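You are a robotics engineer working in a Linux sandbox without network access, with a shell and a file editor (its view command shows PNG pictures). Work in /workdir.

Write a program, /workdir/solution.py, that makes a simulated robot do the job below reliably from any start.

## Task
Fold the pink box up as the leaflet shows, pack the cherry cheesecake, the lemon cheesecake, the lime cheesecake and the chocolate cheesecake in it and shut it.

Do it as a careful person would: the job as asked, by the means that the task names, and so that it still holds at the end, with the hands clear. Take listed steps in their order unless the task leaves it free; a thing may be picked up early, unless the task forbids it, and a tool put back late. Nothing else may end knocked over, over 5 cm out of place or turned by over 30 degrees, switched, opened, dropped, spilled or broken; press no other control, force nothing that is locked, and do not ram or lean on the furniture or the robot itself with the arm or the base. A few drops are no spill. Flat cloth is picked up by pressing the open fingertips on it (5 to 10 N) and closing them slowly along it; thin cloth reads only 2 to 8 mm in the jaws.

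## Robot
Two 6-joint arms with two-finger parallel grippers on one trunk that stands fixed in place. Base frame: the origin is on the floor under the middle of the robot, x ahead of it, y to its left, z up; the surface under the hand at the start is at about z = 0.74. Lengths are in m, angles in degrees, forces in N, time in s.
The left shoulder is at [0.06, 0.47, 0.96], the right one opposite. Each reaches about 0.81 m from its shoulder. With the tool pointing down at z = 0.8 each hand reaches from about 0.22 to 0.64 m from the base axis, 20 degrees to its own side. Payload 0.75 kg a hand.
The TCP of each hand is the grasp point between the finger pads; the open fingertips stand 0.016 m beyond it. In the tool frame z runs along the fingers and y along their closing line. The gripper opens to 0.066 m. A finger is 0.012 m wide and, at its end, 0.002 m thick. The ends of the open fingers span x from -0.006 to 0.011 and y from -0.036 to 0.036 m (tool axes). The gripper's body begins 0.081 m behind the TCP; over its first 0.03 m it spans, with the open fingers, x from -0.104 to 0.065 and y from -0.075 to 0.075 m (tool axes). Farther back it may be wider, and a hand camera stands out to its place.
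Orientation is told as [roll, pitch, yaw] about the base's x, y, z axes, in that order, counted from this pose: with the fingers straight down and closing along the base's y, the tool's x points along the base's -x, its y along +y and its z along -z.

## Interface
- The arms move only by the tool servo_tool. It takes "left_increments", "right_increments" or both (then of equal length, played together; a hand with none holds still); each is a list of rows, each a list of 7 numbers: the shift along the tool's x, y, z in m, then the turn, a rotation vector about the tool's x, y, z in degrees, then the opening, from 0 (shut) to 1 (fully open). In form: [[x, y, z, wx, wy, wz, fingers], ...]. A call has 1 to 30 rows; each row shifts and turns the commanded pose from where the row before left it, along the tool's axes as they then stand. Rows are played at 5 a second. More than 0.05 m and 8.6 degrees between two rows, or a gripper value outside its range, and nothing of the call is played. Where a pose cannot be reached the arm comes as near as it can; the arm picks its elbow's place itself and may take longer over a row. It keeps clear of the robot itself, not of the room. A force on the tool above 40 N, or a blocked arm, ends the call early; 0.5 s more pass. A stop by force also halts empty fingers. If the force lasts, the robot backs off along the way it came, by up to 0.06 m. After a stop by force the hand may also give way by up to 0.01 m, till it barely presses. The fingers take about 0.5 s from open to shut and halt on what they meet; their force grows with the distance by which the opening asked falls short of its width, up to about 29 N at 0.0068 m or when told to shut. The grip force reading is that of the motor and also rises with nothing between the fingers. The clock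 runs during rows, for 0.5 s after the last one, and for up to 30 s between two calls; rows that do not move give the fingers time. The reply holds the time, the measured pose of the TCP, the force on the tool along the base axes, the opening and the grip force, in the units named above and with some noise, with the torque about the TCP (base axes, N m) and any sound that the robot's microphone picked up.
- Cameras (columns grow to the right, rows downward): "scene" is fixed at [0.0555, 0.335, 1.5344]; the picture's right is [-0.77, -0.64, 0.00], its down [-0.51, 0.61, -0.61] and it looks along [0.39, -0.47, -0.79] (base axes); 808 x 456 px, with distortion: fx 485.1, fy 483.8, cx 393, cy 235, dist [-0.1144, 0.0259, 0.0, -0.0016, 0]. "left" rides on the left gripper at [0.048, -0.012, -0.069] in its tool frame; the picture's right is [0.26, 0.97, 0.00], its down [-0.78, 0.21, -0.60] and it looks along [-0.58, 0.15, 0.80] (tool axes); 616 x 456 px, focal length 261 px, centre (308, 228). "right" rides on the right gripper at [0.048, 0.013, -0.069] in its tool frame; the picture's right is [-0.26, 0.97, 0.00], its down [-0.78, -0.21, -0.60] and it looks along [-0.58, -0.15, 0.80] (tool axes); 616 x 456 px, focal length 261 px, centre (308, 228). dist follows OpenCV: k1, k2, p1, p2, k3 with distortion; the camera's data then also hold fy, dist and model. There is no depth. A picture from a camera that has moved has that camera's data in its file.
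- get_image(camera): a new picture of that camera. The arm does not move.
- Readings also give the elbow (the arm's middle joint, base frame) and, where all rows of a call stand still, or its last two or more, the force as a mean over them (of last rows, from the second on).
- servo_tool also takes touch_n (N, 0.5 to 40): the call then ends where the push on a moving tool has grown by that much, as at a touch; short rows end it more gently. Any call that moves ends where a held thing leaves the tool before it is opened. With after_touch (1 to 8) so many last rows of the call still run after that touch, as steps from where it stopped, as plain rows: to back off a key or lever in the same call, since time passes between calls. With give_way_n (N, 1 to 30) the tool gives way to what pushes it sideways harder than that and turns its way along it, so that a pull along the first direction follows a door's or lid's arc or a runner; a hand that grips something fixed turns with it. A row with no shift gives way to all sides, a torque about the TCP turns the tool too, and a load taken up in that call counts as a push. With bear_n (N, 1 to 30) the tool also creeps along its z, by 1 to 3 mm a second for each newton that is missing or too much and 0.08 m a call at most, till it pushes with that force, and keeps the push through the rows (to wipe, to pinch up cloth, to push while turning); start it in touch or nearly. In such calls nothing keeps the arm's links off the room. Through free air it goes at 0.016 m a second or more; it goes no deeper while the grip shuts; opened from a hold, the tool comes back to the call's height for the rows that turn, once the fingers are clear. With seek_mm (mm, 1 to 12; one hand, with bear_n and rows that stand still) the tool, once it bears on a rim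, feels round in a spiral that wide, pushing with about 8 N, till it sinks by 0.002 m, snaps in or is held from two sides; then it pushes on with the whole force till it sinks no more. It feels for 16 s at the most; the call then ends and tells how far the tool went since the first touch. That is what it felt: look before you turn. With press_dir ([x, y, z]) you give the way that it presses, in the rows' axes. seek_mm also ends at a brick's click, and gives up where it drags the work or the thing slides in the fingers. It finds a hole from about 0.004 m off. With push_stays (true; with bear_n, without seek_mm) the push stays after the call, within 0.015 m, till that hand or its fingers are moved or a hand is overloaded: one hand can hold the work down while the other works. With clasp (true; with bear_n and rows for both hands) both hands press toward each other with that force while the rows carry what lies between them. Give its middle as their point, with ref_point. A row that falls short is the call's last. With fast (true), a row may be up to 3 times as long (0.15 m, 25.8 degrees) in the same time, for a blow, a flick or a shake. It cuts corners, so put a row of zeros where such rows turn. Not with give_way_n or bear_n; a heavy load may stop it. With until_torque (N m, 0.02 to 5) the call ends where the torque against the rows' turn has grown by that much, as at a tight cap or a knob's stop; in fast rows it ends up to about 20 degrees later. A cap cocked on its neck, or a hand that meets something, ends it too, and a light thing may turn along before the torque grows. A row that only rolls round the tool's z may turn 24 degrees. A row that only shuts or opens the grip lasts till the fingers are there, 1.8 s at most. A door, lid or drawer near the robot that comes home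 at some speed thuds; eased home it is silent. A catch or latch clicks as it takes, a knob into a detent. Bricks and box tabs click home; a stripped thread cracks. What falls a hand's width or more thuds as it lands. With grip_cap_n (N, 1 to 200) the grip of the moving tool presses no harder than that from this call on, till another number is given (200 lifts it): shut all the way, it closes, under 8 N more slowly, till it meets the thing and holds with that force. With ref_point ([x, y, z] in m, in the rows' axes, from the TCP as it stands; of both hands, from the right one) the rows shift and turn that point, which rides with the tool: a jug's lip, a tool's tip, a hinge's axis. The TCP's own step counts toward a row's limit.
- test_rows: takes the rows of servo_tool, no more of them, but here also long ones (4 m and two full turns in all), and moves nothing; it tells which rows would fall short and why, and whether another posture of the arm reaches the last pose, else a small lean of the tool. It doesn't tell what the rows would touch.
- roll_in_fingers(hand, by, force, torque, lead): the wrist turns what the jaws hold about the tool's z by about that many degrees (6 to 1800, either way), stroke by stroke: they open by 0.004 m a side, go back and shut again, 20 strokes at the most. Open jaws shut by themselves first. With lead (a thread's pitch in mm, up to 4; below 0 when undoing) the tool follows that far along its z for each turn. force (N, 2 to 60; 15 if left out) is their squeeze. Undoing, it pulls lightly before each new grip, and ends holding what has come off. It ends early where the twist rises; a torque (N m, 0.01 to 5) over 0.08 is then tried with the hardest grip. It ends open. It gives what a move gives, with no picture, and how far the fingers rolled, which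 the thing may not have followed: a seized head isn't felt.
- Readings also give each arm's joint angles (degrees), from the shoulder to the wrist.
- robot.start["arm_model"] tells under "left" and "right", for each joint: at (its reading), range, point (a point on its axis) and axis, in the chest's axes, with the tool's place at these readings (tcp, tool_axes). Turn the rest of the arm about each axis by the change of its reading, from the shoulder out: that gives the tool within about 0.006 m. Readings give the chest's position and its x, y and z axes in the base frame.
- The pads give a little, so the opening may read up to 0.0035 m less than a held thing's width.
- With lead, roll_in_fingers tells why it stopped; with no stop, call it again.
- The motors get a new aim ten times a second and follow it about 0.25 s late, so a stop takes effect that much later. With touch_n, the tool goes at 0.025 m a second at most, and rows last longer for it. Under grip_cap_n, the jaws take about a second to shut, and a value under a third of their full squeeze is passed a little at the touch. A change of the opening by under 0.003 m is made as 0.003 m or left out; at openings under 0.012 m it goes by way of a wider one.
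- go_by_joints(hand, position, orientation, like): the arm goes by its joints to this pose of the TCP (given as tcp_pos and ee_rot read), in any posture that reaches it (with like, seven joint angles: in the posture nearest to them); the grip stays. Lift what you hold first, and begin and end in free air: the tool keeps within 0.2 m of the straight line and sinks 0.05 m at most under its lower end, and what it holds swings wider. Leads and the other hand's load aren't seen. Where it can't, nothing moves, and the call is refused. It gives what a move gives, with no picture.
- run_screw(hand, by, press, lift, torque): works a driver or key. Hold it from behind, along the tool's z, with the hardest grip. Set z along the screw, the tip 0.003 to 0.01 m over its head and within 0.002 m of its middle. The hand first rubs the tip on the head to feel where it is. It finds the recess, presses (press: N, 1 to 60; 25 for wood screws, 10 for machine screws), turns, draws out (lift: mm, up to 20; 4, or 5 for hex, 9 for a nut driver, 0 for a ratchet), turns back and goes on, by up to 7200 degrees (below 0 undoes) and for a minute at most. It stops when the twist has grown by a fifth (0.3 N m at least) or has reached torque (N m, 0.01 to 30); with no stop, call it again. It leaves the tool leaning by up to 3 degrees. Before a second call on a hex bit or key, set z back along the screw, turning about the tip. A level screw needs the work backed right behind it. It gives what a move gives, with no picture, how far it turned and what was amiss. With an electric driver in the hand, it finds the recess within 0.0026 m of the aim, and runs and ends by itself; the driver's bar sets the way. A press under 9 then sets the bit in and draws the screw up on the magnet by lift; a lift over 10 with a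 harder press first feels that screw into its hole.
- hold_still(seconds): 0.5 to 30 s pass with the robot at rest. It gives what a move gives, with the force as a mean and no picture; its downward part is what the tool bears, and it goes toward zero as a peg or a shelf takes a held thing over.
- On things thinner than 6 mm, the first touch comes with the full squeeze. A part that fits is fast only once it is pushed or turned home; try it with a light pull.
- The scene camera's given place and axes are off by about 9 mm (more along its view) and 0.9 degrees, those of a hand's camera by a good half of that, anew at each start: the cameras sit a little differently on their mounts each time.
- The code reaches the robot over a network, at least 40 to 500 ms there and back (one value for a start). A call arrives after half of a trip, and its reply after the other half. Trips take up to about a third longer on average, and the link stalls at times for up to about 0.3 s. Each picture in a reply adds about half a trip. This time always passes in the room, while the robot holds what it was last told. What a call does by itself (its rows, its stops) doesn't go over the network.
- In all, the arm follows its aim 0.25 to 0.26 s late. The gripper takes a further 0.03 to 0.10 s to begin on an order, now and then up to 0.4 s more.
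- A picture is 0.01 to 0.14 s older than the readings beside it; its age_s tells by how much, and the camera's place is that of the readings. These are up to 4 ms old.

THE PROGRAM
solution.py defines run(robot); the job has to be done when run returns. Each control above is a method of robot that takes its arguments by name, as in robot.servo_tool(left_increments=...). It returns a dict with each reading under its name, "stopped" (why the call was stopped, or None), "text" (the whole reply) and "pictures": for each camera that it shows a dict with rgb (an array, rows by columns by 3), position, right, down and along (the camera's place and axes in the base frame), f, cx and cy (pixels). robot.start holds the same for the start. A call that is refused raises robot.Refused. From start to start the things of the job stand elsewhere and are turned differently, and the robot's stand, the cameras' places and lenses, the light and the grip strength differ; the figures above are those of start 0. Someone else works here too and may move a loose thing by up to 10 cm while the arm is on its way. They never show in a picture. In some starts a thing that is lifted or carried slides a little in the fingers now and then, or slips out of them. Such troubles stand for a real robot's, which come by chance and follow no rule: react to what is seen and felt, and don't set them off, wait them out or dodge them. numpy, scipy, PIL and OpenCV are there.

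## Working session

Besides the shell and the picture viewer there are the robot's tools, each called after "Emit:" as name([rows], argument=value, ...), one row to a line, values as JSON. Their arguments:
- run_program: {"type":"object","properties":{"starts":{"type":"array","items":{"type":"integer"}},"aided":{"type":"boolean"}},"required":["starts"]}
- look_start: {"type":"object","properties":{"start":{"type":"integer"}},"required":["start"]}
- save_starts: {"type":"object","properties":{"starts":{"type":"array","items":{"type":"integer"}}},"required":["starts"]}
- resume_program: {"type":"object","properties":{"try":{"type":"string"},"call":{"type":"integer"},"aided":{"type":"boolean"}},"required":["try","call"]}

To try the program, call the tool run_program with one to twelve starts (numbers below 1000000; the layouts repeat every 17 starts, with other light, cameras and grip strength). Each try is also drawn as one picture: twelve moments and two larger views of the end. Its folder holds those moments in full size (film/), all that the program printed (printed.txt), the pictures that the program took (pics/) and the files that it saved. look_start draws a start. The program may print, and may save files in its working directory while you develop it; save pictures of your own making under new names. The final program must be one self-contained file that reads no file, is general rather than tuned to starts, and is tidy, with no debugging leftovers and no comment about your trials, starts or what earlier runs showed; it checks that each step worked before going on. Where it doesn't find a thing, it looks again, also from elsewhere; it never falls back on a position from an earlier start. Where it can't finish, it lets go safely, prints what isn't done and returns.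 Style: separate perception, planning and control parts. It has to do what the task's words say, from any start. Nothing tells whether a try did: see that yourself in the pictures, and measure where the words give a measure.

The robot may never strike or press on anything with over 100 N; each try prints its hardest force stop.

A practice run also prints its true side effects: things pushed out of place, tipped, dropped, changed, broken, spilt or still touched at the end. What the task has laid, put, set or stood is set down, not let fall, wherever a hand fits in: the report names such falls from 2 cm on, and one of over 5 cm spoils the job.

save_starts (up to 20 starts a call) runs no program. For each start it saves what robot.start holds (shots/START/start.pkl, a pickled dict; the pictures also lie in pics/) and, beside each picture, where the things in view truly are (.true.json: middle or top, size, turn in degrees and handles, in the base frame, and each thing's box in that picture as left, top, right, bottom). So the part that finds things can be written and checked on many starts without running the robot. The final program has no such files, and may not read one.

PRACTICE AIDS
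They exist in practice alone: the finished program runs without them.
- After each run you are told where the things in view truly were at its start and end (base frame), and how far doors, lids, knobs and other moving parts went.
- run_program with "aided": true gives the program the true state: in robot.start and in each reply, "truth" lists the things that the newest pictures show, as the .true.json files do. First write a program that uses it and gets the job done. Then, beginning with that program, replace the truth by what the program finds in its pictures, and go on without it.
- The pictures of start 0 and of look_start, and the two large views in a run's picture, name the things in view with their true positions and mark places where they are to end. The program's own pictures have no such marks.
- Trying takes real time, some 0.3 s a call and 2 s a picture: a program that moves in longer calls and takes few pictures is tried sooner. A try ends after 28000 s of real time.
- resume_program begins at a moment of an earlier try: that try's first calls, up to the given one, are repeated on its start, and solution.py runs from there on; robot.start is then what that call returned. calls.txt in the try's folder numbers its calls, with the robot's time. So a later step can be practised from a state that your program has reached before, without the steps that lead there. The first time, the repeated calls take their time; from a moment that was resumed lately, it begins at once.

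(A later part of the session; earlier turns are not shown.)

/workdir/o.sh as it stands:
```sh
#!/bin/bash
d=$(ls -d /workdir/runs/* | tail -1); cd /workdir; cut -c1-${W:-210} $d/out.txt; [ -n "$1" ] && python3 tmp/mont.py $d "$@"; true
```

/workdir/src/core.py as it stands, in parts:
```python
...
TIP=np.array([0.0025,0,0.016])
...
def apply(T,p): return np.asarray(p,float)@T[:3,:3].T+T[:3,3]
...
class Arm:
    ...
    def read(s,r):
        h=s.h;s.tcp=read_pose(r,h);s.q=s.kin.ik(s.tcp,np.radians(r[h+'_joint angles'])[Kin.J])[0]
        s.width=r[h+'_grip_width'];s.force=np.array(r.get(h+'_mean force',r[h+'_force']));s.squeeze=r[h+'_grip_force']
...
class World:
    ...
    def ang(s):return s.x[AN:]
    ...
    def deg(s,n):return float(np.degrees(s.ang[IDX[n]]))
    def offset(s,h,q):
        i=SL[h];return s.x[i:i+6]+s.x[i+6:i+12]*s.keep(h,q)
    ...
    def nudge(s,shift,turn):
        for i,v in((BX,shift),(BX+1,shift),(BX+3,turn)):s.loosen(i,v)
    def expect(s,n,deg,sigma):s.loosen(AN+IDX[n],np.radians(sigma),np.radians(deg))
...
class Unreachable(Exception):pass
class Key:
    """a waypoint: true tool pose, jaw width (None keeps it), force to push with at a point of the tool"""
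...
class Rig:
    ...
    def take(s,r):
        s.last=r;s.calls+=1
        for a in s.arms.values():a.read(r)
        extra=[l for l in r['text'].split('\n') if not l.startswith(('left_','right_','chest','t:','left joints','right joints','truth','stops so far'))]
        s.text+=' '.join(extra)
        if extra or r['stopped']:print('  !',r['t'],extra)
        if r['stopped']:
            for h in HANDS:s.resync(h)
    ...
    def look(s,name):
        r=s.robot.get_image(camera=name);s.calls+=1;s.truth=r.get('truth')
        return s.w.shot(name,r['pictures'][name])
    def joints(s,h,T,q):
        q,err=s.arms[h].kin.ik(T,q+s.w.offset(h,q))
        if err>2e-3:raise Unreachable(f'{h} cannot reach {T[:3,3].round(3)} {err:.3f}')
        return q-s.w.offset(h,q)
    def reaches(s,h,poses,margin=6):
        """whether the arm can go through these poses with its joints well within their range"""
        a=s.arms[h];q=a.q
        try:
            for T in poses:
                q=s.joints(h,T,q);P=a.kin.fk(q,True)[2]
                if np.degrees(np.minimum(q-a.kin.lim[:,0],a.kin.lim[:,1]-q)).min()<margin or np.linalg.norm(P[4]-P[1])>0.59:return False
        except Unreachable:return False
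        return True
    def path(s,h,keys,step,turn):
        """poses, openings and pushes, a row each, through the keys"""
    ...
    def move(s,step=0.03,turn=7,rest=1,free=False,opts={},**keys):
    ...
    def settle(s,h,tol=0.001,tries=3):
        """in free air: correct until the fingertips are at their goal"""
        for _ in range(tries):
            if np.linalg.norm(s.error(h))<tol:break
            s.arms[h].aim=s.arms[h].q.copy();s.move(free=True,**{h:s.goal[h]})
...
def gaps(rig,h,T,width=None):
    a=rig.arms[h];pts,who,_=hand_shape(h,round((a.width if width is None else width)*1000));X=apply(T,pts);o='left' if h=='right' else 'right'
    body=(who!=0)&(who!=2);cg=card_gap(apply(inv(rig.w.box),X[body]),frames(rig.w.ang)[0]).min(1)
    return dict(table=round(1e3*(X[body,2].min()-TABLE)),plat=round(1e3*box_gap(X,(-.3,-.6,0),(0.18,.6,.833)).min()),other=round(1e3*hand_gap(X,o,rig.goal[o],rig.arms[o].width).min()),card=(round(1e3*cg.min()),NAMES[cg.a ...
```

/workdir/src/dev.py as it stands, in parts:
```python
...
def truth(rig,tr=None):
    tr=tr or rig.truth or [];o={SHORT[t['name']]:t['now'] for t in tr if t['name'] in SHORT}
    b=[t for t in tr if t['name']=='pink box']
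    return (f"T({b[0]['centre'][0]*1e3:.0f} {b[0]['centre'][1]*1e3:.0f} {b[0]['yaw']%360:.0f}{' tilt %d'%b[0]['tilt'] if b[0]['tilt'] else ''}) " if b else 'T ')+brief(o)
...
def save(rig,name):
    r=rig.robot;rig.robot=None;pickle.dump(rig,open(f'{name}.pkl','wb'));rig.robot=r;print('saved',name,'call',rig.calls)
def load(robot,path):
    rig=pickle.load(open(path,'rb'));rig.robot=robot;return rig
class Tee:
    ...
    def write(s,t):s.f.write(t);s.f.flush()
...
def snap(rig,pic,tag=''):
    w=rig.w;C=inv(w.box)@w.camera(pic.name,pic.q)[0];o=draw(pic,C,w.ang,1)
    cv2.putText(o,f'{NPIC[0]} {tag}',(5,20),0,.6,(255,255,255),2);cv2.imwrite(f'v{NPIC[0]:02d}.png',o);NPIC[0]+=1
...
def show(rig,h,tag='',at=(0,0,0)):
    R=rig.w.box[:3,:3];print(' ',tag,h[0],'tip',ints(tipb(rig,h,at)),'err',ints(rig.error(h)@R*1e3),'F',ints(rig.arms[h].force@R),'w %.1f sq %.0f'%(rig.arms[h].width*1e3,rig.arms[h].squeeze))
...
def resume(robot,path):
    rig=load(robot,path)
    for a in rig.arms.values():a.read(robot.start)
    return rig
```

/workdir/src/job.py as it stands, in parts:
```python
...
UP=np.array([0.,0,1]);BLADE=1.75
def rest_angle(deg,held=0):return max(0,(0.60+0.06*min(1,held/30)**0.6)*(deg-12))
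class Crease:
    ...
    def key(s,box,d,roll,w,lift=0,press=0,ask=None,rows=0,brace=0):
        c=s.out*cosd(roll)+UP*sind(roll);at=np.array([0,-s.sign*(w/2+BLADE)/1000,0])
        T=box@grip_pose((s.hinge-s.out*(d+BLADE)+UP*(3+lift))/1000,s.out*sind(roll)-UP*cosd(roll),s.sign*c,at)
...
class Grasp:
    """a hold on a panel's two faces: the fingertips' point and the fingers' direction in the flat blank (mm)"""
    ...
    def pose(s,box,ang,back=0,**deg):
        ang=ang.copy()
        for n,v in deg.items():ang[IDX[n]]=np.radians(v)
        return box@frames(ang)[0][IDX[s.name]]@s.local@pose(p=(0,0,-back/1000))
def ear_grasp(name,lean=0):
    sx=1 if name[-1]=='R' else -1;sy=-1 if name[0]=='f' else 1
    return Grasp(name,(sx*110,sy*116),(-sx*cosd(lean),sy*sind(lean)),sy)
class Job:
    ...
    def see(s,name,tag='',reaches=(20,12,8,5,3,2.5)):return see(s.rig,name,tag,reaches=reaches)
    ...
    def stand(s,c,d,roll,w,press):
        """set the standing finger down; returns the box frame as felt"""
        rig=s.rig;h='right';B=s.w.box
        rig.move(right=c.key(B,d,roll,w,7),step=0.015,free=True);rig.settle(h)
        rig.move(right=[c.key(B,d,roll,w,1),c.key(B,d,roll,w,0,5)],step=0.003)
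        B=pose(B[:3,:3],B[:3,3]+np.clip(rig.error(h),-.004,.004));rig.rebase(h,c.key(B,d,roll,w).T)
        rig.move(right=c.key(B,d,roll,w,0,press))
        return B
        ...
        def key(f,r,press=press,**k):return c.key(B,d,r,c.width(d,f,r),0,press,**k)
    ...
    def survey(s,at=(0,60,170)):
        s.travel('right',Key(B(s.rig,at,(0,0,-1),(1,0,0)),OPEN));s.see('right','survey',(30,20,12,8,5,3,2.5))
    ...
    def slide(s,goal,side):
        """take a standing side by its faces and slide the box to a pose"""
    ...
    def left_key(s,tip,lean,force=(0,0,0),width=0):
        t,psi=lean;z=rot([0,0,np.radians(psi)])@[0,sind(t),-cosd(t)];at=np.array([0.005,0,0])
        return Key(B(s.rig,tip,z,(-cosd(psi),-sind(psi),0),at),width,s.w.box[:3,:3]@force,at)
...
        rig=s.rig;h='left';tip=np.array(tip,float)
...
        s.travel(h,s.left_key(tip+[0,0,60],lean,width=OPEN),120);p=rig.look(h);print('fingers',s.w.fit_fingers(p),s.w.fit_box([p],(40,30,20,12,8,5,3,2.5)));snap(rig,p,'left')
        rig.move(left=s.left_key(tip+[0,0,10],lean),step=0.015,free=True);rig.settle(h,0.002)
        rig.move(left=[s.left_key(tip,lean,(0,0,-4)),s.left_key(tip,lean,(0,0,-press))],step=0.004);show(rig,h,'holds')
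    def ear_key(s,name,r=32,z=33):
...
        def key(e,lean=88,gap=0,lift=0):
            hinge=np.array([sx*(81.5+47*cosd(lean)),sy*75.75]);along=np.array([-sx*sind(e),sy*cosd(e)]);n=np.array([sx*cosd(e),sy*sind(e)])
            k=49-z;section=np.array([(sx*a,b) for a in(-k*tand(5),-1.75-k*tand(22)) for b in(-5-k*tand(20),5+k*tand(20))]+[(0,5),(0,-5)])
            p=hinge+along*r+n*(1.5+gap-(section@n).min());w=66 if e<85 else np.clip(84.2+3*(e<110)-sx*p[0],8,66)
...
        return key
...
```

```bash
cd /workdir; cat src/job.py src/dev.py; cat tmp/chk.py
```

```text
from dev import *
UP=np.array([0.,0,1]);BLADE=1.75
def rest_angle(deg,held=0):return max(0,(0.60+0.06*min(1,held/30)**0.6)*(deg-12))
class Crease:
    """a fold whose parent lies flat: plane geometry (mm) of a hand that stands on the parent and pinches the panel's edge"""
    def __init__(s,name,hinge,out,length,sign,tilt=45,inset=26):
        s.name=name;s.hinge=np.array([*hinge,0.]);s.out=np.array([*out,0.]);s.L=length;s.sign=sign;s.tilt=tilt;s.inset=inset
    def corners(s,d,fold,roll):
        """panel corners from the standing finger: along the closing line, and up the fingers"""
        e=np.array([cosd(fold),sind(fold)]);n=np.array([e[1],-e[0]])*1.5
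        X=np.array([n,s.L*e+n,s.L*e-n])+[d+BLADE,-1.5]
        return X@[cosd(roll),sind(roll)]-BLADE,X@[-sind(roll),cosd(roll)]
    def width(s,d,fold,roll):
        a,b=s.corners(d,fold,roll);w=(a-np.maximum(b,0)*tand(5))[1:].max()
        return max(w,np.interp(0,b[:2],a[:2])) if b[1]>0 else w
    def roll(s,d,fold,depth):
        """roll at which the edge stands this far up the closing finger"""
        R=np.arange(-2,s.tilt+.1,.5);return float(np.interp(-depth,[-s.corners(d,fold,r)[1][1] for r in R],R))
    def key(s,box,d,roll,w,lift=0,press=0,ask=None,rows=0,brace=0):
        c=s.out*cosd(roll)+UP*sind(roll);at=np.array([0,-s.sign*(w/2+BLADE)/1000,0])
        T=box@grip_pose((s.hinge-s.out*(d+BLADE)+UP*(3+lift))/1000,s.out*sind(roll)-UP*cosd(roll),s.sign*c,at)
        return Key(T,(w if ask is None else ask)/1000,-press*UP-brace*box[:3,:3]@s.out,at,rows)
CREASES={c.name:c for c in(Crease('sideL',(-81.5,0),(-1,0),49.2,-1,48,20),Crease('sideR',(81.5,0),(1,0),49.2,1,48,20),
    Crease('wingL',(-77.1,217),(-1,0),40.4,-1),Crease('wingR',(77.1,217),(1,0),40.4,1),
    Crease('flap',(0,276.2),(0,1),40.8,1),Crease('inner',(0,-134.8),(0,-1),47.7,1))}
class Grasp:
    """a hold on a panel's two faces: the fingertips' point and the fingers' direction in the flat blank (mm)"""
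    def __init__(s,name,point,way,sign):
        s.name=name;s.local=grip_pose((point[0]/1000,point[1]/1000,CARD/2),(*way,0),(0,0,sign))
    def pose(s,box,ang,back=0,**deg):
        ang=ang.copy()
        for n,v in deg.items():ang[IDX[n]]=np.radians(v)
        return box@frames(ang)[0][IDX[s.name]]@s.local@pose(p=(0,0,-back/1000))
def ear_grasp(name,lean=0):
    sx=1 if name[-1]=='R' else -1;sy=-1 if name[0]=='f' else 1
    return Grasp(name,(sx*110,sy*116),(-sx*cosd(lean),sy*sind(lean)),sy)
class Job:
    def __init__(s,rig):s.rig=rig;s.w=rig.w
    def see(s,name,tag='',reaches=(20,12,8,5,3,2.5)):return see(s.rig,name,tag,reaches=reaches)
    def tip(s,h,at=(0,0,0)):return apply(inv(s.w.box),apply(s.w.tool(h),TIP+at))*1e3
    def travel(s,h,key,height=90):
        """up, across and down to a key"""
        rig=s.rig;key=key if isinstance(key,Key) else Key(key);z=TABLE+height/1000
        def raised(T):return pose(T[:3,:3],T[:3,3]+UP*max(0,z-apply(T,TIP)[2]))
        ok=rig.move(free=True,**{h:[raised(rig.goal[h]),Key(raised(key.T),key.width),key]});return ok
    def stand(s,c,d,roll,w,press):
        """set the standing finger down; returns the box frame as felt"""
        rig=s.rig;h='right';B=s.w.box
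        rig.move(right=c.key(B,d,roll,w,7),step=0.015,free=True);rig.settle(h)
        rig.move(right=[c.key(B,d,roll,w,1),c.key(B,d,roll,w,0,5)],step=0.003)
        B=pose(B[:3,:3],B[:3,3]+np.clip(rig.error(h),-.004,.004));rig.rebase(h,c.key(B,d,roll,w).T)
        rig.move(right=c.key(B,d,roll,w,0,press))
        return B
    def pinch(s,c,target,held=0,press=22):
        """one pinch of a panel's edge, rolled inward as far as the hold allows"""
        rig=s.rig;h='right';arm=rig.arms[h]
        def start():
            f=max(0,s.w.deg(c.name));r=-2.8 if f<5 else max(-1,(f-40)*0.45);return f,r,min(c.inset,(62-c.width(0,f,r))/cosd(r))
        f0,r0,d=start();s.travel(h,c.key(s.w.box,d,r0,66,c.L*sind(f0)+25));s.see(h,c.name)
        f0,r0,d=start();B=s.stand(c,d,r0,66,press);depth=c.corners(d,f0,r0)[1][1]
        def key(f,r,press=press,**k):return c.key(B,d,r,c.width(d,f,r),0,press,**k)
        if f0-r0<22:
            rig.move(right=key(f0,r0,ask=0,rows=4,brace=2),rest=3,opts=dict(grip_cap_n=11 if f0<5 else 8));plan=[(f0,r0)]
            for f in np.arange(f0+5,(26 if f0<5 else target)+.1,5):
                if plan[-1][1]<44:plan.append((f,c.roll(d,f,depth)))
            rig.move(right=[key(f,r,ask=0,brace=3) for f,r in plan[1:]]);f,r=plan[-1];show(rig,h,f'{f:.0f} {r:.0f} w {c.width(d,f,r):.1f}');rig.look(h);print(truth(rig))
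            rest=rest_angle(f);back=[p for p in plan[::-2] if p[0]>rest];rig.move(right=[key(f,r,16,ask=0,brace=2) for f,r in back])
        else:
            plan=[];last=66
            for f in np.arange(f0,target+.1,1.):
                r=np.interp(f,(f0,min(target,c.tilt+90)),(r0,min(c.tilt,target-50)));w=c.width(d,f,r)
                if w<last-3.3:plan.append((f,r));last=w
            if target-plan[-1][0]>3:plan.append((target,r))
            rig.move(right=[key(f,r,ask=c.width(d,f,r)-(1 if f<r+85 else 2+(f-r-85)/8),brace=2) for f,r in plan],turn=4,opts=dict(grip_cap_n=200));f,r=plan[-1];show(rig,h,f'{f:.0f} {r:.0f} w {c.width(d,f,r):.1f}');rig.look(h);print(truth(rig))
            if held:rig.take(rig.robot.hold_still(seconds=held))
            rest=rest_angle(f,held);back=[p for p in plan[::-2][1:] if p[0]>rest] or plan[:1];rig.move(right=[key(f,r,14) for f,r in back])
        f,r=back[-1];w=c.width(d,f,r);r2=max(0,min(r,rest-60));w2=min(66,c.width(d,rest,r2)+12)
        w=min(66,max(w,arm.width*1000)+4);w2=max(w,w2)
        rig.move(right=[c.key(B,d,r,w,0,6,rows=2),c.key(B,d,r,w,4),c.key(B,d,r2,w2,9,rows=3),c.key(B,d,r2,w2,65)],step=0.015,opts=dict(grip_cap_n=200))
        s.w.expect(c.name,rest,8);s.w.nudge(0.008,0.03)
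    def survey(s,at=(0,60,170)):
        s.travel('right',Key(B(s.rig,at,(0,0,-1),(1,0,0)),OPEN));s.see('right','survey',(30,20,12,8,5,3,2.5))
    def fold(s,c,target,held,least):
        for i in range(5):
            if s.w.deg(c.name)>least:break
            s.pinch(c,target,held);s.survey((0,c.hinge[1]+60,170))
    def slide(s,goal,side):
        """take a standing side by its faces and slide the box to a pose"""
        rig=s.rig;h='right';c=CREASES[side]
        def grip(box,lift=0):
            f=s.w.deg(side);e=c.out*cosd(f)+UP*sind(f)
            return box@grip_pose((c.hinge+e*(22+lift)+UP*1.5)/1000,-e,c.sign*(c.out*sind(f)-UP*cosd(f)))
        s.travel(h,Key(grip(s.w.box,50),0.04));s.see(h,'grip');B0=s.w.box
        rig.move(right=grip(B0),step=0.012,free=True);rig.settle(h,0.002);rig.move(right=Key(rig.goal[h],0,rows=3),opts=dict(grip_cap_n=200))
        a=np.r_[B0[:2,3],s.w.x[BX+3]];n=int(max(np.linalg.norm(goal[:2]-a[:2])/0.01,abs(goal[2]-a[2])/0.05))+1
        boxes=[pose(rot([0,0,b[2]]),[b[0],b[1],TABLE]) for b in np.linspace(a,goal,n+1)[1:]]
        rig.move(right=[grip(b) for b in boxes])
        rig.move(right=[Key(grip(boxes[-1]),0.04,rows=3),grip(boxes[-1],60)],step=0.015)
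        s.w.x[[BX,BX+1,BX+3]]=goal;s.w.nudge(0.008,0.05)
    def left_key(s,tip,lean,force=(0,0,0),width=0):
        t,psi=lean;z=rot([0,0,np.radians(psi)])@[0,sind(t),-cosd(t)];at=np.array([0.005,0,0])
        return Key(B(s.rig,tip,z,(-cosd(psi),-sind(psi),0),at),width,s.w.box[:3,:3]@force,at)
    def hold(s,tip=(0,-168,3),press=20):
        rig=s.rig;h='left';tip=np.array(tip,float)
        lean=next(l for l in((40,0),(42,10),(45,20),(50,25)) if rig.reaches(h,[s.left_key(tip,l).T]));print('lean',lean)
        s.travel(h,s.left_key(tip+[0,0,60],lean,width=OPEN),120);p=rig.look(h);print('fingers',s.w.fit_fingers(p),s.w.fit_box([p],(40,30,20,12,8,5,3,2.5)));snap(rig,p,'left')
        rig.move(left=s.left_key(tip+[0,0,10],lean),step=0.015,free=True);rig.settle(h,0.002)
        rig.move(left=[s.left_key(tip,lean,(0,0,-4)),s.left_key(tip,lean,(0,0,-press))],step=0.004);show(rig,h,'holds')
    def ear_key(s,name,r=32,z=33):
        rig=s.rig;sx=1 if name[-1]=='R' else -1;sy=-1 if name[0]=='f' else 1;side='side'+name[-1]
        def key(e,lean=88,gap=0,lift=0):
            hinge=np.array([sx*(81.5+47*cosd(lean)),sy*75.75]);along=np.array([-sx*sind(e),sy*cosd(e)]);n=np.array([sx*cosd(e),sy*sind(e)])
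            k=49-z;section=np.array([(sx*a,b) for a in(-k*tand(5),-1.75-k*tand(22)) for b in(-5-k*tand(20),5+k*tand(20))]+[(0,5),(0,-5)])
            p=hinge+along*r+n*(1.5+gap-(section@n).min());w=66 if e<85 else np.clip(84.2+3*(e<110)-sx*p[0],8,66)
            return Key(B(rig,(p[0]+sx*w/2,p[1],z+lift),(0,0,-1),(1,0,0)),w/1000,rows=2 if e>100 else 1)
        return key
    def ear(s,name,target=152):
        rig=s.rig;h='right';side='side'+name[-1];key=s.ear_key(name)
        lean=s.w.deg(side);s.travel(h,key(0,lean,6,50));s.see(h,name);lean=s.w.deg(side)
        rig.move(right=key(0,lean,6),step=0.015,free=True);rig.settle(h,0.002)
        for E in((10,20,30,45),(60,75,90,105),(120,135,target)):
            rig.move(right=[key(e,min(88,lean+e/4)) for e in E],step=0.006);show(rig,h,E[-1]);s.w.expect(name,E[-1],1);s.w.expect(side,88,2);snap(rig,rig.look(h));print(truth(rig))
        rig.move(right=[key(e) for e in(135,120,100,80)]+[key(70,lift=45)],step=0.008)
        s.w.expect(name,rest_angle(target),10);s.w.expect(side,lean,3);s.w.nudge(0.004,0.03)
from core import *
import sys
np.set_printoptions(precision=1,suppress=True,linewidth=200)
SHORT={'pink box right side':'sideR','pink box left side':'sideL','pink box right back ear':'bearR','pink box left back ear':'bearL','pink box right front ear':'fearR','pink box left front ear':'fearL','pink box back wall':'back','pink box front wall':'front','pink box inner wall':'inner','pink box wall top':'top','pink box lid':'lid','pink box lid flap':'flap','pink box right lid wing':'wingR','pink box left lid wing':'wingL'}
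def brief(o):return ' '.join(f'{n} {v:.0f}' for n,v in sorted(o.items()) if abs(v)>2)
def truth(rig,tr=None):
    tr=tr or rig.truth or [];o={SHORT[t['name']]:t['now'] for t in tr if t['name'] in SHORT}
    b=[t for t in tr if t['name']=='pink box']
    return (f"T({b[0]['centre'][0]*1e3:.0f} {b[0]['centre'][1]*1e3:.0f} {b[0]['yaw']%360:.0f}{' tilt %d'%b[0]['tilt'] if b[0]['tilt'] else ''}) " if b else 'T ')+brief(o)
def est(rig):
    w=rig.w;return f"E({w.x[BX]*1e3:.0f} {w.x[BX+1]*1e3:.0f} {np.degrees(w.x[BX+3]):.0f}) "+brief({n:w.deg(n) for n in NAMES})
def save(rig,name):
    r=rig.robot;rig.robot=None;pickle.dump(rig,open(f'{name}.pkl','wb'));rig.robot=r;print('saved',name,'call',rig.calls)
def load(robot,path):
    rig=pickle.load(open(path,'rb'));rig.robot=robot;return rig
class Tee:
    def __init__(s):s.f=open('out.txt','w')
    def write(s,t):s.f.write(t);s.f.flush()
    def flush(s):pass
if '/runs/' in os.getcwd():sys.stdout=Tee()
NPIC=[0]
def snap(rig,pic,tag=''):
    w=rig.w;C=inv(w.box)@w.camera(pic.name,pic.q)[0];o=draw(pic,C,w.ang,1)
    cv2.putText(o,f'{NPIC[0]} {tag}',(5,20),0,.6,(255,255,255),2);cv2.imwrite(f'v{NPIC[0]:02d}.png',o);NPIC[0]+=1
def see(rig,name,tag='',fit=True,reaches=(12,8,5,3,2.5)):
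    p=rig.look(name);n=rig.w.fit_box([p],reaches) if fit else None;snap(rig,p,tag);print(NPIC[0]-1,tag,name[0],'%d/%d'%n if fit else '',est(rig) if fit else '','|',truth(rig));return p
def tipb(rig,h,at=(0,0,0)):return apply(inv(rig.w.box),apply(rig.w.tool(h),TIP+at))*1e3
def ints(v):return '['+' '.join('%.0f'%x for x in v)+']'
def show(rig,h,tag='',at=(0,0,0)):
    R=rig.w.box[:3,:3];print(' ',tag,h[0],'tip',ints(tipb(rig,h,at)),'err',ints(rig.error(h)@R*1e3),'F',ints(rig.arms[h].force@R),'w %.1f sq %.0f'%(rig.arms[h].width*1e3,rig.arms[h].squeeze))
def B(rig,tip,z,y,at=(0,0,0)):return rig.w.box@grip_pose(np.array(tip)/1000,z,y,at)
def survey(robot):
    st=robot.start;rig=Rig(robot,st);w=rig.w
    w.x[BX:BX+2]=0.43,-0.18;w.x[BX+3]=np.pi
    P=[w.shot(n,st['pictures'][n]) for n in('right','scene')]
    print('fingers',w.fit_fingers(P[0]));w.find_box(P);print(est(rig))
    print(w.fit_box(P,(30,20,12,8,5,3,2.5)),est(rig));rig.goal={h:w.tool(h) for h in HANDS}
    return rig
def resume(robot,path):
    rig=load(robot,path)
    for a in rig.arms.values():a.read(robot.start)
    return rig
import sys;sys.path.insert(0,'/workdir/src')
import job;from job import *
import itertools
rig=load(None,'runs/022_start4/hold.pkl');j=Job(rig);w=rig.w;w.x[BX:BX+2]=0.365,-0.19;w.x[BX+3]=np.pi
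def low(T):
    X=apply(inv(w.box)@T,hand_shape('left',0)[0])*1e3;return box_gap(X,(-300,-400,0),(300,-235,34)).min()
for n in('fearR','fearL','bearR','bearL'):
  for sg in(1,-1):
    g=ear_grasp(n);g.local=g.local@pose(rot([0,0,np.pi*(sg<0)]))
    P=[g.pose(w.box,w.ang,**{n:e,'side'+n[-1]:90}) for e in range(0,151,15)];a=rig.arms['right']
    for q6 in(-2,2):
        q=np.r_[a.q[:5],q6];Q=[]
        for T in P:q,err=a.kin.ik(T,q);Q.append(np.degrees(q[5]) if err<1e-3 else 999)
        if max(Q)<999:print(n,sg,ints(Q),'cam out' if (P[0][:3,0]@w.box[:3,1])*(-1 if n[0]=='f' else 1)>0 else 'cam in');break
```

View /workdir/start0/pics/000_scene.png

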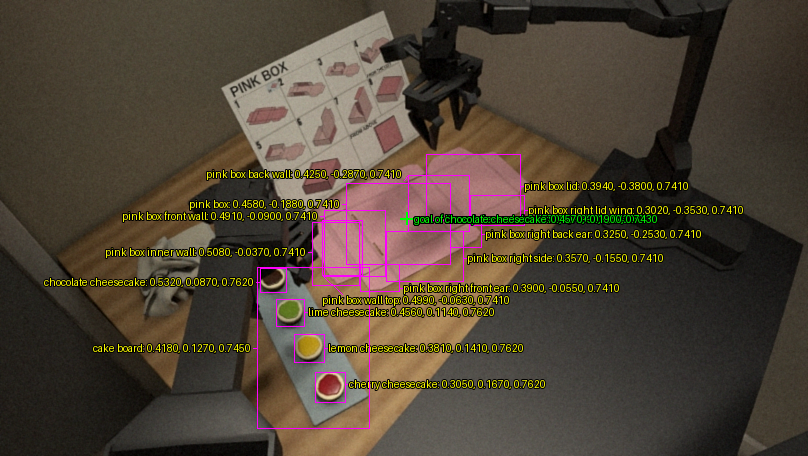

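```bash
cd /workdir; ls runs/022_start4 runs/022_start4/film pics shots | head -120; head -c 1500 runs/022_start4/calls.txt; echo; tail -5 runs/022_start4/calls.txt | cut -c1-200; cat tmp/mont.py; grep saved runs/022_start4/out.txt; ls tmp
```

```text
pics:

runs/022_start4:
calls.txt
film
film.png
hold.pkl
out.txt
pics
printed.txt
sideL.pkl
sideR.pkl
solution.py
v00.png
v01.png
v02.png
v03.png
v04.png
v05.png
v06.png
v07.png
v08.png
v09.png
v10.png
v11.png
v12.png
v13.png
v14.png
v15.png
v16.png
v17.png
v18.png
v19.png

runs/022_start4/film:
00_0s.png
01_10s.png
02_30s.png
03_41s.png
04_52s.png
05_89s.png
06_102s.png
07_122s.png
08_138s.png
09_156s.png
10_199s.png
11_211s.png

shots:
0
1
10
11
12
13
14
15
16
2
3
4
5
6
7
8
9
1 2.8 s go_by_joints
2 5.0 s go_by_joints
3 5.0 s get_image
4 7.9 s servo_tool
5 8.0 s get_image
6 9.4 s servo_tool
7 10.4 s servo_tool
8 11.4 s servo_tool
9 12.3 s servo_tool
10 13.9 s servo_tool
11 15.3 s servo_tool
12 17.3 s servo_tool
13 19.1 s servo_tool
14 19.2 s get_image
15 20.8 s servo_tool
16 23.6 s servo_tool
17 25.9 s servo_tool
18 25.9 s get_image
19 28.5 s servo_tool
20 28.6 s get_image
21 30.0 s servo_tool
22 30.9 s servo_tool
23 31.9 s servo_tool
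24 32.9 s servo_tool
25 34.5 s servo_tool
26 35.9 s servo_tool
27 37.8 s servo_tool
28 41.4 s servo_tool
29 41.4 s get_image
30 43.9 s servo_tool
31 47.0 s servo_tool
32 49.2 s servo_tool
33 49.2 s get_image
34 51.9 s servo_tool
35 52.0 s get_image
36 53.5 s servo_tool
37 55.1 s servo_tool
38 56.5 s servo_tool
39 61.7 s servo_tool
40 61.8 s get_image
41 82.4 s hold_still
42 84.2 s servo_tool
43 87.0 s servo_tool
44 89.2 s servo_tool
45 89.3 s get_image
46 91.8 s servo_tool
47 91.9 s get_image
48 93.9 s servo_tool
49 95.5 s servo_tool
50 97.4 s servo_tool
51 100.0 s servo_tool
52 102.2 s servo_tool
53 102.3 s get_image
54 105.1 s servo_tool
55 105.2 s get_image
56 106.6 s servo_tool
57 107.6 s servo_tool
58 108.6 s servo_tool
59 110.2 s servo_tool
60 111.5 s servo_tool
61 113.5 s servo_tool
62 115.4 s servo_tool
63 115.4 s get_image
64 117.1 s servo_tool
65 119.9 s servo_tool
66 122.1 s servo_tool
67 122.2 s get_image
68 124.9 s servo_tool
69 124.9 s get_image
70 126.3 s servo_tool
71 127.3 s servo_tool
72 128.9 s serv
104 204.4 s servo_tool
105 204.4 s get_image
106 208.4 s servo_tool
107 211.2 s servo_tool
108 211.3 s get_image
import sys,glob,cv2,numpy as np
d=sys.argv[1];fs=sorted(glob.glob(d+'/v*.png'))
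if len(sys.argv)>2 and sys.argv[2]!='all':fs=[fs[i] for i in eval('list(np.r_['+sys.argv[2]+'])') if i<len(fs)]
sc=float(sys.argv[3]) if len(sys.argv)>3 else 0.75;n=int(sys.argv[4]) if len(sys.argv)>4 else 4
ims=[]
for f in fs:
    im=cv2.imread(f)
    if im.shape[1]>616:
        t=im[:30,:300].copy();im=im[:,96:712].copy();im[:30,:300]=t
    ims.append(cv2.resize(im,None,fx=sc,fy=sc,interpolation=cv2.INTER_AREA if sc<1 else cv2.INTER_CUBIC))
while len(ims)%n:ims.append(ims[0]*0)
cv2.imwrite('tmp/m1.png',np.vstack([np.hstack(ims[i:i+n]) for i in range(0,len(ims),n)]))
saved sideL call 53
saved sideR call 92
saved hold call 96
an1.py
an10.py
an2.py
an3.py
an4.py
an5.py
an6.py
an7.py
an8.py
an9.py
cal.pkl
chk.py
env.py
fing.py
geo.py
ik.py
lay.py
m1.png
m2.png
mont.py
poses.npy
rect.py
scan1.py
```

```bash
cd /workdir; ls runs; ls tmp/*.png; sed -n 88,99p runs/022_start4/calls.txt; python3 - <<'E'
import pickle,json,glob
t=json.load(open(glob.glob('shots/4/pics/*right*.true.json')[0]))
print(json.dumps(t)[:2500])
E
```

```text
002_start0
003_start0
003_start16
004_start16
005_start16
006_start16
007_start16
008_start16
009_start16
010_start16
011_start16
012_start16
013_start16
014_start16
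015_start16
016_start16
017_start16
018_start4
019_start4
020_start4
021_start4
022_start4
tmp/m1.png
tmp/m2.png
88 176.4 s hold_still
89 178.3 s servo_tool
90 181.1 s servo_tool
91 183.3 s servo_tool
92 183.3 s get_image
93 187.9 s servo_tool
94 188.0 s get_image
95 189.9 s servo_tool
96 191.9 s servo_tool
97 194.7 s servo_tool
98 194.8 s get_image
99 196.6 s servo_tool
{"time_s": 0.0, "things": [{"name": "pink box", "centre": [0.416, -0.178, 0.741], "size": [0.163, 0.158, 0.003], "yaw": -168.0, "tilt": 0, "foot_top_z": [0.74, 0.743], "box": [273, 35, 420, 201]}, {"name": "cherry cheesecake", "centre": [0.618, 0.057, 0.762], "size": [0.048, 0.048, 0.024], "yaw": 82.0, "tilt": 0, "foot_top_z": [0.75, 0.774]}, {"name": "pink box inside", "top": [0.417, -0.18, 0.743], "size": [0.136, 0.121], "yaw": -168.0}, {"name": "lemon cheesecake", "centre": [0.539, 0.069, 0.762], "size": [0.048, 0.048, 0.024], "yaw": 132.0, "tilt": 0, "foot_top_z": [0.75, 0.774]}, {"name": "lime cheesecake", "centre": [0.459, 0.08, 0.762], "size": [0.048, 0.048, 0.024], "yaw": -178.0, "tilt": 0, "foot_top_z": [0.75, 0.774], "box": [534, 96, 585, 138]}, {"name": "chocolate cheesecake", "centre": [0.38, 0.091, 0.762], "size": [0.048, 0.048, 0.024], "yaw": -128.0, "tilt": 0, "foot_top_z": [0.75, 0.774], "box": [558, 12, 616, 67]}, {"name": "pink box right side", "centre": [0.313, -0.2, 0.741], "moves": "turns", "axis": [-0.21, 0.98, 0.0], "pivot": [0.337, -0.195, 0.741], "now": -0.0, "shut_open": [90.0, 0.0], "box": [255, 0, 386, 101]}, {"name": "pink box inner wall", "centre": [0.383, -0.022, 0.741], "handles": [[0.38, -0.007, 0.741]], "moves": "turns", "axis": [0.98, 0.21, 0.0], "pivot": [0.388, -0.046, 0.741], "now": 0.0, "shut_open": [90.0, 0.0], "box": [438, 0, 498, 139]}, {"name": "pink box right back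 ear", "centre": [0.334, -0.301, 0.741], "handles": [[0.343, -0.321, 0.741]], "moves": "turns", "axis": [-0.98, -0.21, 0.0], "pivot": [0.328, -0.274, 0.741], "now": 0.0, "shut_open": [90.0, 0.0], "box": [224, 64, 274, 119]}, {"name": "cake board", "centre": [0.499, 0.074, 0.745], "size": [0.1, 0.32, 0.01], "yaw": 82.0, "tilt": 0, "foot_top_z": [0.74, 0.75], "box": [497, 0, 616, 163]}, {"name": "pink box back wall", "centre": [0.438, -0.279, 0.741], "moves": "turns", "axis": [-0.98, -0.21, 0.0], "pivot": [0.433, -0.255, 0.741], "now": -0.0, "shut_open": [90.0, 0.0], "box": [242, 102, 324, 212]}, {"name": "pink box wall top", "centre": [0.389, -0.049, 0.741], "moves": "turns", "axis": [0.98, 0.21, 0.0], "pivot": [0.39, -0.053, 0.741], "now": -0.0, "shut_open": [90.0, 0.0], "box": [432, 11, 461, 141]}, {"name": "pink box right front ear", "centre": [0.291, -0.097, 0.741], "handles": [[0.29, -0.074, 0.741]], "moves": "turns", "axis": [0.98, 0.21, 0.0], "pivot": [0.296, -0.126, 0.741], "now": -0.0, "shut_open": [90.0, 0.0], "box": [376, 0, 437, 34]}, {"name":
```

View /workdir/runs/022_start4/film/11_211s.png

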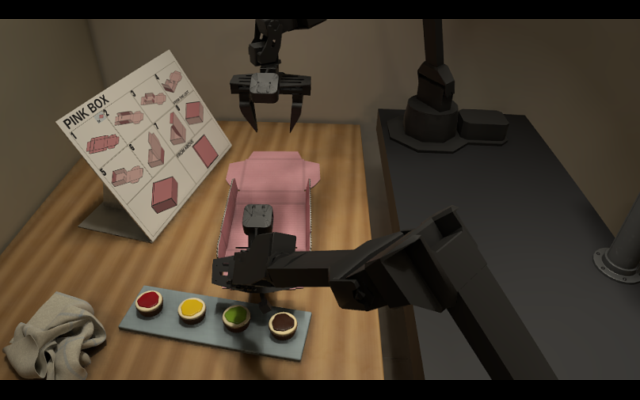

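```bash
cd /workdir; python3 - <<'E'
s=open('src/job.py').read()
a=s.index("    def ear_key(");s=s[:a]
s=s.replace('''    return Grasp(name,(sx*110,sy*116),(-sx*cosd(lean),sy*sind(lean)),sy)''','''    return Grasp(name,(sx*107,sy*121),(-sx*cosd(lean),sy*sind(lean)),sy)''')
a=s.index("    def travel(");b=s.index("    def stand(")
s=s[:a]+'''    def route(s,h,key,height=90):
        """keys up, across and down to a key, the wrist turning the way its range allows"""
        rig=s.rig;key=key if isinstance(key,Key) else Key(key);z=TABLE+height/1000;a=rig.arms[h]
        def raised(T):return pose(T[:3,:3],T[:3,3]+UP*max(0,z-apply(T,TIP)[2]))
        A,Z=raised(rig.goal[h]),raised(key.T);qa=rig.joints(h,A,a.aim);qb=rig.posture(h,Z);n=int(np.abs(qb-qa).max()/0.7)+1;keys=[A]
        for t in np.arange(1,n)/n:
            R=a.kin.fk(qa+(qb-qa)*t+s.w.offset(h,qa))[:3,:3];keys.append(Key(pose(R,apply(A,TIP)*(1-t)+apply(Z,TIP)*t-R@TIP),key.width))
        return keys+[Key(Z,key.width),key]
    def travel(s,h,key,height=90):return s.rig.move(free=True,turn=8,**{h:s.route(h,key,height)})
'''+s[b:]
s+='''    def twist(s,g,target,fixed={},held=0,gap=26,approach=45):
        """grip a panel by its faces, fold it to the target and ease it back to where it rests"""
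        rig=s.rig;h='right';w=s.w;n=g.name
        s.travel(h,Key(g.pose(w.box,w.ang,approach),gap/1000));s.see(h,n);f0=w.deg(n);B=w.box;ang=w.ang.copy()
        rig.move(right=g.pose(B,ang),step=0.012,free=True);rig.settle(h,0.002);rig.move(right=Key(rig.goal[h],0,rows=3),opts=dict(grip_cap_n=200));show(rig,h,'grip')
        def at(f,back=0):return g.pose(B,ang,back,**{n:f},**fixed)
        rest=rest_angle(target,held)
        for a,b in((f0,60),(60,110),(110,target)):
            rig.move(right=[at(f) for f in np.linspace(a,b,int((b-a)/7)+2)]);show(rig,h,b);w.expect(n,b,1);snap(rig,rig.look(h));print(truth(rig))
        if held:rig.take(rig.robot.hold_still(seconds=held))
        rig.move(right=[at(f) for f in np.linspace(target,rest,int((target-rest)/7)+2)[1:]]+[Key(at(rest),0.02,rows=3),at(rest,approach)],step=0.012)
        w.expect(n,rest,5);w.nudge(0.004,0.03)
    def let_go(s,h,lift=70):
        rig=s.rig;T=rig.goal[h];rig.move(step=0.015,**{h:[Key(T),pose(T[:3,:3],T[:3,3]+UP*lift/1000)]})
'''
s=s.replace("def hold(s,tip=(0,-168,3),press=20):","def hold(s,tip=(0,-168,3),press=20,leans=((32,0),(40,0),(42,10),(45,20),(50,25))):").replace("for l in((40,0),(42,10),(45,20),(50,25)) if","for l in leans if")
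open('src/job.py','w').write(s)
s=open('src/core.py').read()
s=s.replace('''    def reaches(s,h,poses,margin=6):
        """whether the arm can go through these poses with its joints well within their range"""
        a=s.arms[h];q=a.q
        try:
''','''    def posture(s,h,T):
        """joint readings for a pose, the forearm unrolled as far as can be"""
        a=s.arms[h];found=[]
        for roll in(0,-2.1,2.1):
            try:found.append(s.joints(h,T,np.r_[a.q[:3],0,1.2,roll]))
            except Unreachable:continue
            if abs(found[-1][3])<1.5:return found[-1]
        if not found:raise Unreachable(f'{h} cannot reach {T[:3,3].round(3)}')
        return min(found,key=lambda q:abs(q[3]))
    def reaches(s,h,poses,margin=6):
        """whether the arm can go through these poses with its joints well within their range"""
        a=s.arms[h]
        try:
            q=s.posture(h,poses[0])
''')
open('src/core.py','w').write(s)
E
cat > tmp/chk.py <<'E'
import sys;sys.path.insert(0,'/workdir/src')
import job;from job import *
rig=load(None,'runs/022_start4/hold.pkl');j=Job(rig);w=rig.w;w.x[BX:BX+2]=0.365,-0.19;w.x[BX+3]=np.pi
for n in('fearR','fearL','bearR','bearL'):
  for lean in(0,10,20):
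    g=ear_grasp(n,lean)
    P=[g.pose(w.box,w.ang,**{n:e,'side'+n[-1]:90}) for e in range(0,151,15)]
    o=[]
    for x in(-55,0,55):
      for l in((32,0),(40,0)):
        rig.goal['left']=j.left_key((x,-168,3),l).T;rig.arms['left'].width=0
        o.append((min(gaps(rig,'right',T,0.003)['other'] for T in P),int(rig.reaches('left',[rig.goal['left']]))))
    print(n,lean,rig.reaches('right',P),o,min(gaps(rig,'right',T,0.003)['plat'] for T in P))
E
python3 tmp/chk.py
```

```text
fearR 0 True [(-18, 1), (-12, 1), (-20, 1), (-21, 1), (-20, 1), (-19, 1)] 42
fearR 10 True [(-3, 1), (3, 1), (-19, 1), (-20, 1), (-21, 1), (-19, 1)] 38
fearR 20 True [(12, 1), (19, 1), (-17, 1), (-7, 1), (-21, 1), (-20, 1)] 32
fearL 0 True [(-19, 1), (-15, 1), (-12, 1), (1, 1), (19, 1), (23, 1)] 157
fearL 10 True [(-21, 1), (-7, 1), (-3, 1), (8, 1), (26, 1), (33, 1)] 173
fearL 20 True [(-14, 1), (0, 1), (2, 1), (14, 1), (35, 1), (39, 1)] 187
bearR 0 True [(51, 1), (60, 1), (46, 1), (60, 1), (46, 1), (60, 1)] 42
bearR 10 True [(66, 1), (71, 1), (63, 1), (71, 1), (63, 1), (71, 1)] 38
bearR 20 True [(88, 1), (95, 1), (88, 1), (95, 1), (88, 1), (95, 1)] 32
bearL 0 True [(74, 1), (90, 1), (74, 1), (90, 1), (79, 1), (92, 1)] 157
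bearL 10 True [(85, 1), (98, 1), (85, 1), (98, 1), (89, 1), (101, 1)] 173
bearL 20 True [(67, 1), (83, 1), (67, 1), (83, 1), (91, 1), (91, 1)] 187
```

```bash
cd /workdir; cat > solution.py <<'E'
import sys;sys.path.insert(0,'/workdir/src')
from job import *
def run(robot):
    rig=resume(robot,'/workdir/runs/022_start4/sideR.pkl');w=rig.w;j=Job(rig);h='right';goal=np.array([0.365,-0.19,np.pi])
    j.slide(goal,'sideL');j.survey();j.hold((55,-168,3),14);save(rig,'hold')
    for n in('fearL','bearL','bearR','fearR'):
        if n=='bearR':j.let_go('left',20);j.hold((-55,-168,3),14)
        j.twist(ear_grasp(n,20 if n[0]=='f' else 10),150,{'side'+n[-1]:86});j.survey((0,60,200));save(rig,n)
E
```

```text
(no output)
```

Emit:
resume_program(try="022_start4", call=92, aided=true)

```text
start 4: the program ran to its end; ended at 314 s after 72 calls; force stops 0; side effects: cake box inner is still touched; picture: runs/023_start4/film.png
truly, at the start (base frame, m): pink box middle [0.416, -0.178, 0.741], turned -168.0 degrees; cherry cheesecake middle [0.618, 0.057, 0.762], turned 82.0 degrees; pink box inside top [0.417, -0.18, 0.743], turned -168.0 degrees; lemon cheesecake middle [0.539, 0.069, 0.762], turned 132.0 degrees; lime cheesecake middle [0.459, 0.08, 0.762], turned -178.0 degrees; chocolate cheesecake middle [0.38, 0.091, 0.762], turned -128.0 degrees; pink box right side middle [0.313, -0.2, 0.741], turned to -0.0 degrees (shut 90.0, open 0.0); pink box inner wall middle [0.383, -0.022, 0.741], turned to 0.0 degrees (shut 90.0, open 0.0); pink box right back ear middle [0.334, -0.301, 0.741], turned to 0.0 degrees (shut 90.0, open 0.0); cake board middle [0.499, 0.074, 0.745], turned 82.0 degrees; pink box back wall middle [0.438, -0.279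, 0.741], turned to -0.0 degrees (shut 90.0, open 0.0); pink box wall top middle [0.389, -0.049, 0.741], turned to -0.0 degrees (shut 90.0, open 0.0); pink box right front ear middle [0.291, -0.097, 0.741], turned to -0.0 degrees (shut 90.0, open 0.0); pink box front wall middle [0.395, -0.076, 0.741], turned to -0.0 degrees (shut 90.0, open 0.0); pink box left side middle [0.52, -0.156, 0.741], turned to -0.0 degrees (shut 90.0, open 0.0); pink box right lid wing middle [0.365, -0.399, 0.741], turned to 0.0 degrees (shut 90.0, open 0.0)
truly, at the end (base frame, m): pink box middle [0.367, -0.195, 0.742], turned 178.0 degrees; cherry cheesecake middle [0.618, 0.057, 0.762], turned 82.0 degrees; pink box inside top [0.367, -0.197, 0.743], turned 178.0 degrees; lemon cheesecake middle [0.539, 0.069, 0.762], turned 132.0 degrees; lime cheesecake middle [0.459, 0.08, 0.762], turned -178.0 degrees; chocolate cheesecake middle [0.38, 0.091, 0.762], turned -128.0 degrees; pink box inner wall middle [0.373, -0.036, 0.741], turned to 0.4 degrees (shut 90.0, open 0.0); pink box wall top middle [0.372, -0.064, 0.741], turned to -0.4 degrees (shut 90.0, open 0.0); pink box left front ear middle [0.427, -0.113, 0.769], turned to 73.2 degrees (shut 90.0, open 0.0); pink box front wall middle [0.371, -0.092, 0.742], turned to 0.0 degrees (shut 90.0, open 0.0); cake board middle [0.499, 0.074, 0.745], turned 82.0 degrees; pink box right front ear middle [0.311, -0.11, 0.772], turned to 75.7 degrees (shut 90.0, open 0.0); pink box left side middle [0.452, -0.199, 0.766], turned to 82.8 degrees (shut 90.0, open 0.0); pink box left back ear middle [0.422, -0.279, 0.769], turned to 77.1 degrees (shut 90.0, open 0.0); pink box right back ear middle [0.303, -0.274, 0.771], turned to 78.0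 degrees (shut 90.0, open 0.0); pink box right side middle [0.28, -0.192, 0.766], turned to 77.4 degrees (shut 90.0, open 0.0)
truly, parts that move: pink box right side turns from 90 (shut) to 0 (open) degrees: -0 at the start, -0 to 129.9 on the way, 77.4 at the end; pink box inner wall turns from 90 (shut) to 0 (open) degrees: 0 at the start, 0 to 1.5 on the way, 0.4 at the end; pink box right back ear turns from 90 (shut) to 0 (open) degrees: 0 at the start, -0.7 to 149.1 on the way, 78 at the end; pink box back wall turns from 90 (shut) to 0 (open) degrees: -0 at the start, -1.1 to 0.4 on the way, -0.6 at the end; pink box wall top turns from 90 (shut) to 0 (open) degrees: -0 at the start, -0.4 to 0.9 on the way, -0.4 at the end; pink box right front ear turns from 90 (shut) to 0 (open) degrees: -0 at the start, -0.2 to 145.6 on the way, 75.7 at the end; pink box front wall turns from 90 (shut) to 0 (open) degrees: -0 at the start, -1.8 to 0.7 on the way, 0 at the end; pink box left side turns from 90 (shut) to 0 (open) degrees: -0 at the start, -0 to 135.9 on the way, 82.8 at the end
```

```bash
cd /workdir; ./o.sh all 0.5 6
```

```text
0 grip r 39/78 E(421 -190 180) sideL 84 sideR 78 | T(426 -194 180) sideL 82 sideR 77
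1 survey r 177/207 E(365 -191 180) sideL 84 sideR 78 | T(372 -196 181) sideL 83 sideR 77
lean (32, 0)
fingers 0.7763157894736842 (169, 234)
  holds l tip [56 -163 7] err [1 1 1] F [4 -7 18] w 0.0 sq 17
saved hold call 106
3 fearL r 72/129 E(367 -198 180) sideL 84 sideR 77 | T(373 -197 181) sideL 83 sideR 77
  grip r tip [-87 -119 26] err [-3 2 -0] F [-1 2 -0] w 2.1 sq 22
  60 r tip [-46 -95 27] err [-1 3 -2] F [6 6 0] w 2.0 sq 22
T(370 -199 180) fearL 60 sideL 85 sideR 77
  110 r tip [-42 -57 28] err [-1 3 -2] F [7 7 -0] w 2.0 sq 22
T(372 -198 181 tilt 1) fearL 109 sideL 85 sideR 77
  150 r tip [-61 -38 28] err [-1 -2 -1] F [-9 -8 -3] w 3.2 sq 22
T(377 -196 182 tilt 1) fearL 140 sideL 81 sideR 77
7 survey r 169/179 E(368 -197 180) fearL 80 sideL 84 sideR 77 | T(374 -198 181) fearL 73 sideL 83 sideR 77
saved fearL call 120
8 bearL r 58/124 E(369 -198 180) fearL 80 sideL 84 sideR 77 | T(374 -198 181) fearL 73 sideL 83
  grip r tip [-84 121 27] err [-0 -0 0] F [-2 -1 7] w 2.0 sq 22
  60 r tip [-45 101 31] err [-1 3 1] F [-3 1 -2] w 2.0 sq 22
T(372 -199 181) bearL 60 fearL 73 sideL 87
  110 r tip [-43 65 32] err [-3 4 2] F [3 5 2] w 2.0 sq 22
T(373 -198 181 tilt 1) bearL 110 fearL 73 sideL 87 sideR 77
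  150 r tip [-65 43 30] err [-4 6 1] F [2 8 6] w 2.0 sq 22
T(375 -197 182) bearL 149 fearL 73 sideL 86 sideR 77
12 survey r 158/176 E(370 -194 180) bearL 84 fearL 80 sideL 84 sideR 77 | T(374 -198 181) bearL 77 fearL 73 sideL 83 sideR 77
saved bearL call 133
lean (32, 0)
fingers 0.9736842105263158 (115, 143)
  holds l tip [-55 -163 7] err [0 1 1] F [6 -8 20] w 0.0 sq 17
14 bearR r 92/109 E(371 -197 180) bearL 84 fearL 80 sideL 84 sideR 77 | T(375 -198 181) fearL 73 sideR 77
  grip r tip [86 120 26] err [-1 -1 -1] F [-1 -2 5] w 2.0 sq 22
  60 r tip [43 100 30] err [-1 2 0] F [5 6 4] w 2.0 sq 22
T(375 -198 181) bearL 77 bearR 61 fearL 73 sideR 86
  110 r tip [41 64 30] err [0 4 -0] F [4 10 3] w 2.1 sq 22
T(375 -198 181) bearL 77 bearR 112 fearL 73 sideL 83 sideR 87
  150 r tip [59 43 28] err [-2 6 -1] F [-0 11 14] w 2.0 sq 22
T(374 -197 180) bearL 77 bearR 149 fearL 73 sideR 88
18 survey r 167/186 E(371 -194 179) bearL 84 bearR 84 fearL 80 sideL 84 sideR 77 | T(374 -197 180) bearL 77 bearR 78 fearL 73 sideL 83 sideR 76
saved bearR call 151
19 fearR r 65/78 E(372 -195 179) bearL 84 bearR 84 fearL 79 sideL 84 sideR 77 | T(374 -197 180) bearL 77 bearR 78 fearL 73 sideL 83 sideR 76
  grip r tip [86 -122 26] err [-1 -1 0] F [4 7 3] w 2.0 sq 23
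  60 r tip [40 -96 30] err [-4 2 0] F [1 7 3] w 2.1 sq 22
T(374 -198 180) bearL 77 bearR 78 fearL 73 fearR 59 sideL 83 sideR 86
  110 r tip [38 -58 31] err [-3 3 1] F [0 8 3] w 2.0 sq 22
T(370 -196 179) bearL 77 bearR 78 fearL 73 fearR 108 sideL 83 sideR 86
  150 r tip [60 -35 29] err [-0 2 1] F [3 8 4] w 2.1 sq 22
T(367 -195 178) bearR 78 fearL 73 fearR 146 sideL 83 sideR 86
23 survey r 150/172 E(369 -192 177) bearL 84 bearR 84 fearL 79 fearR 78 sideL 84 sideR 77 | T(367 -195 178) bearL 77 bearR 78 fearL 73 fearR 76 sideL 83 sideR 77
saved fearR call 164
```

```bash
cd /workdir; python3 tmp/mont.py runs/023_start4 3,6,19,22,23,18 1 3
```

```text
(no output)
```

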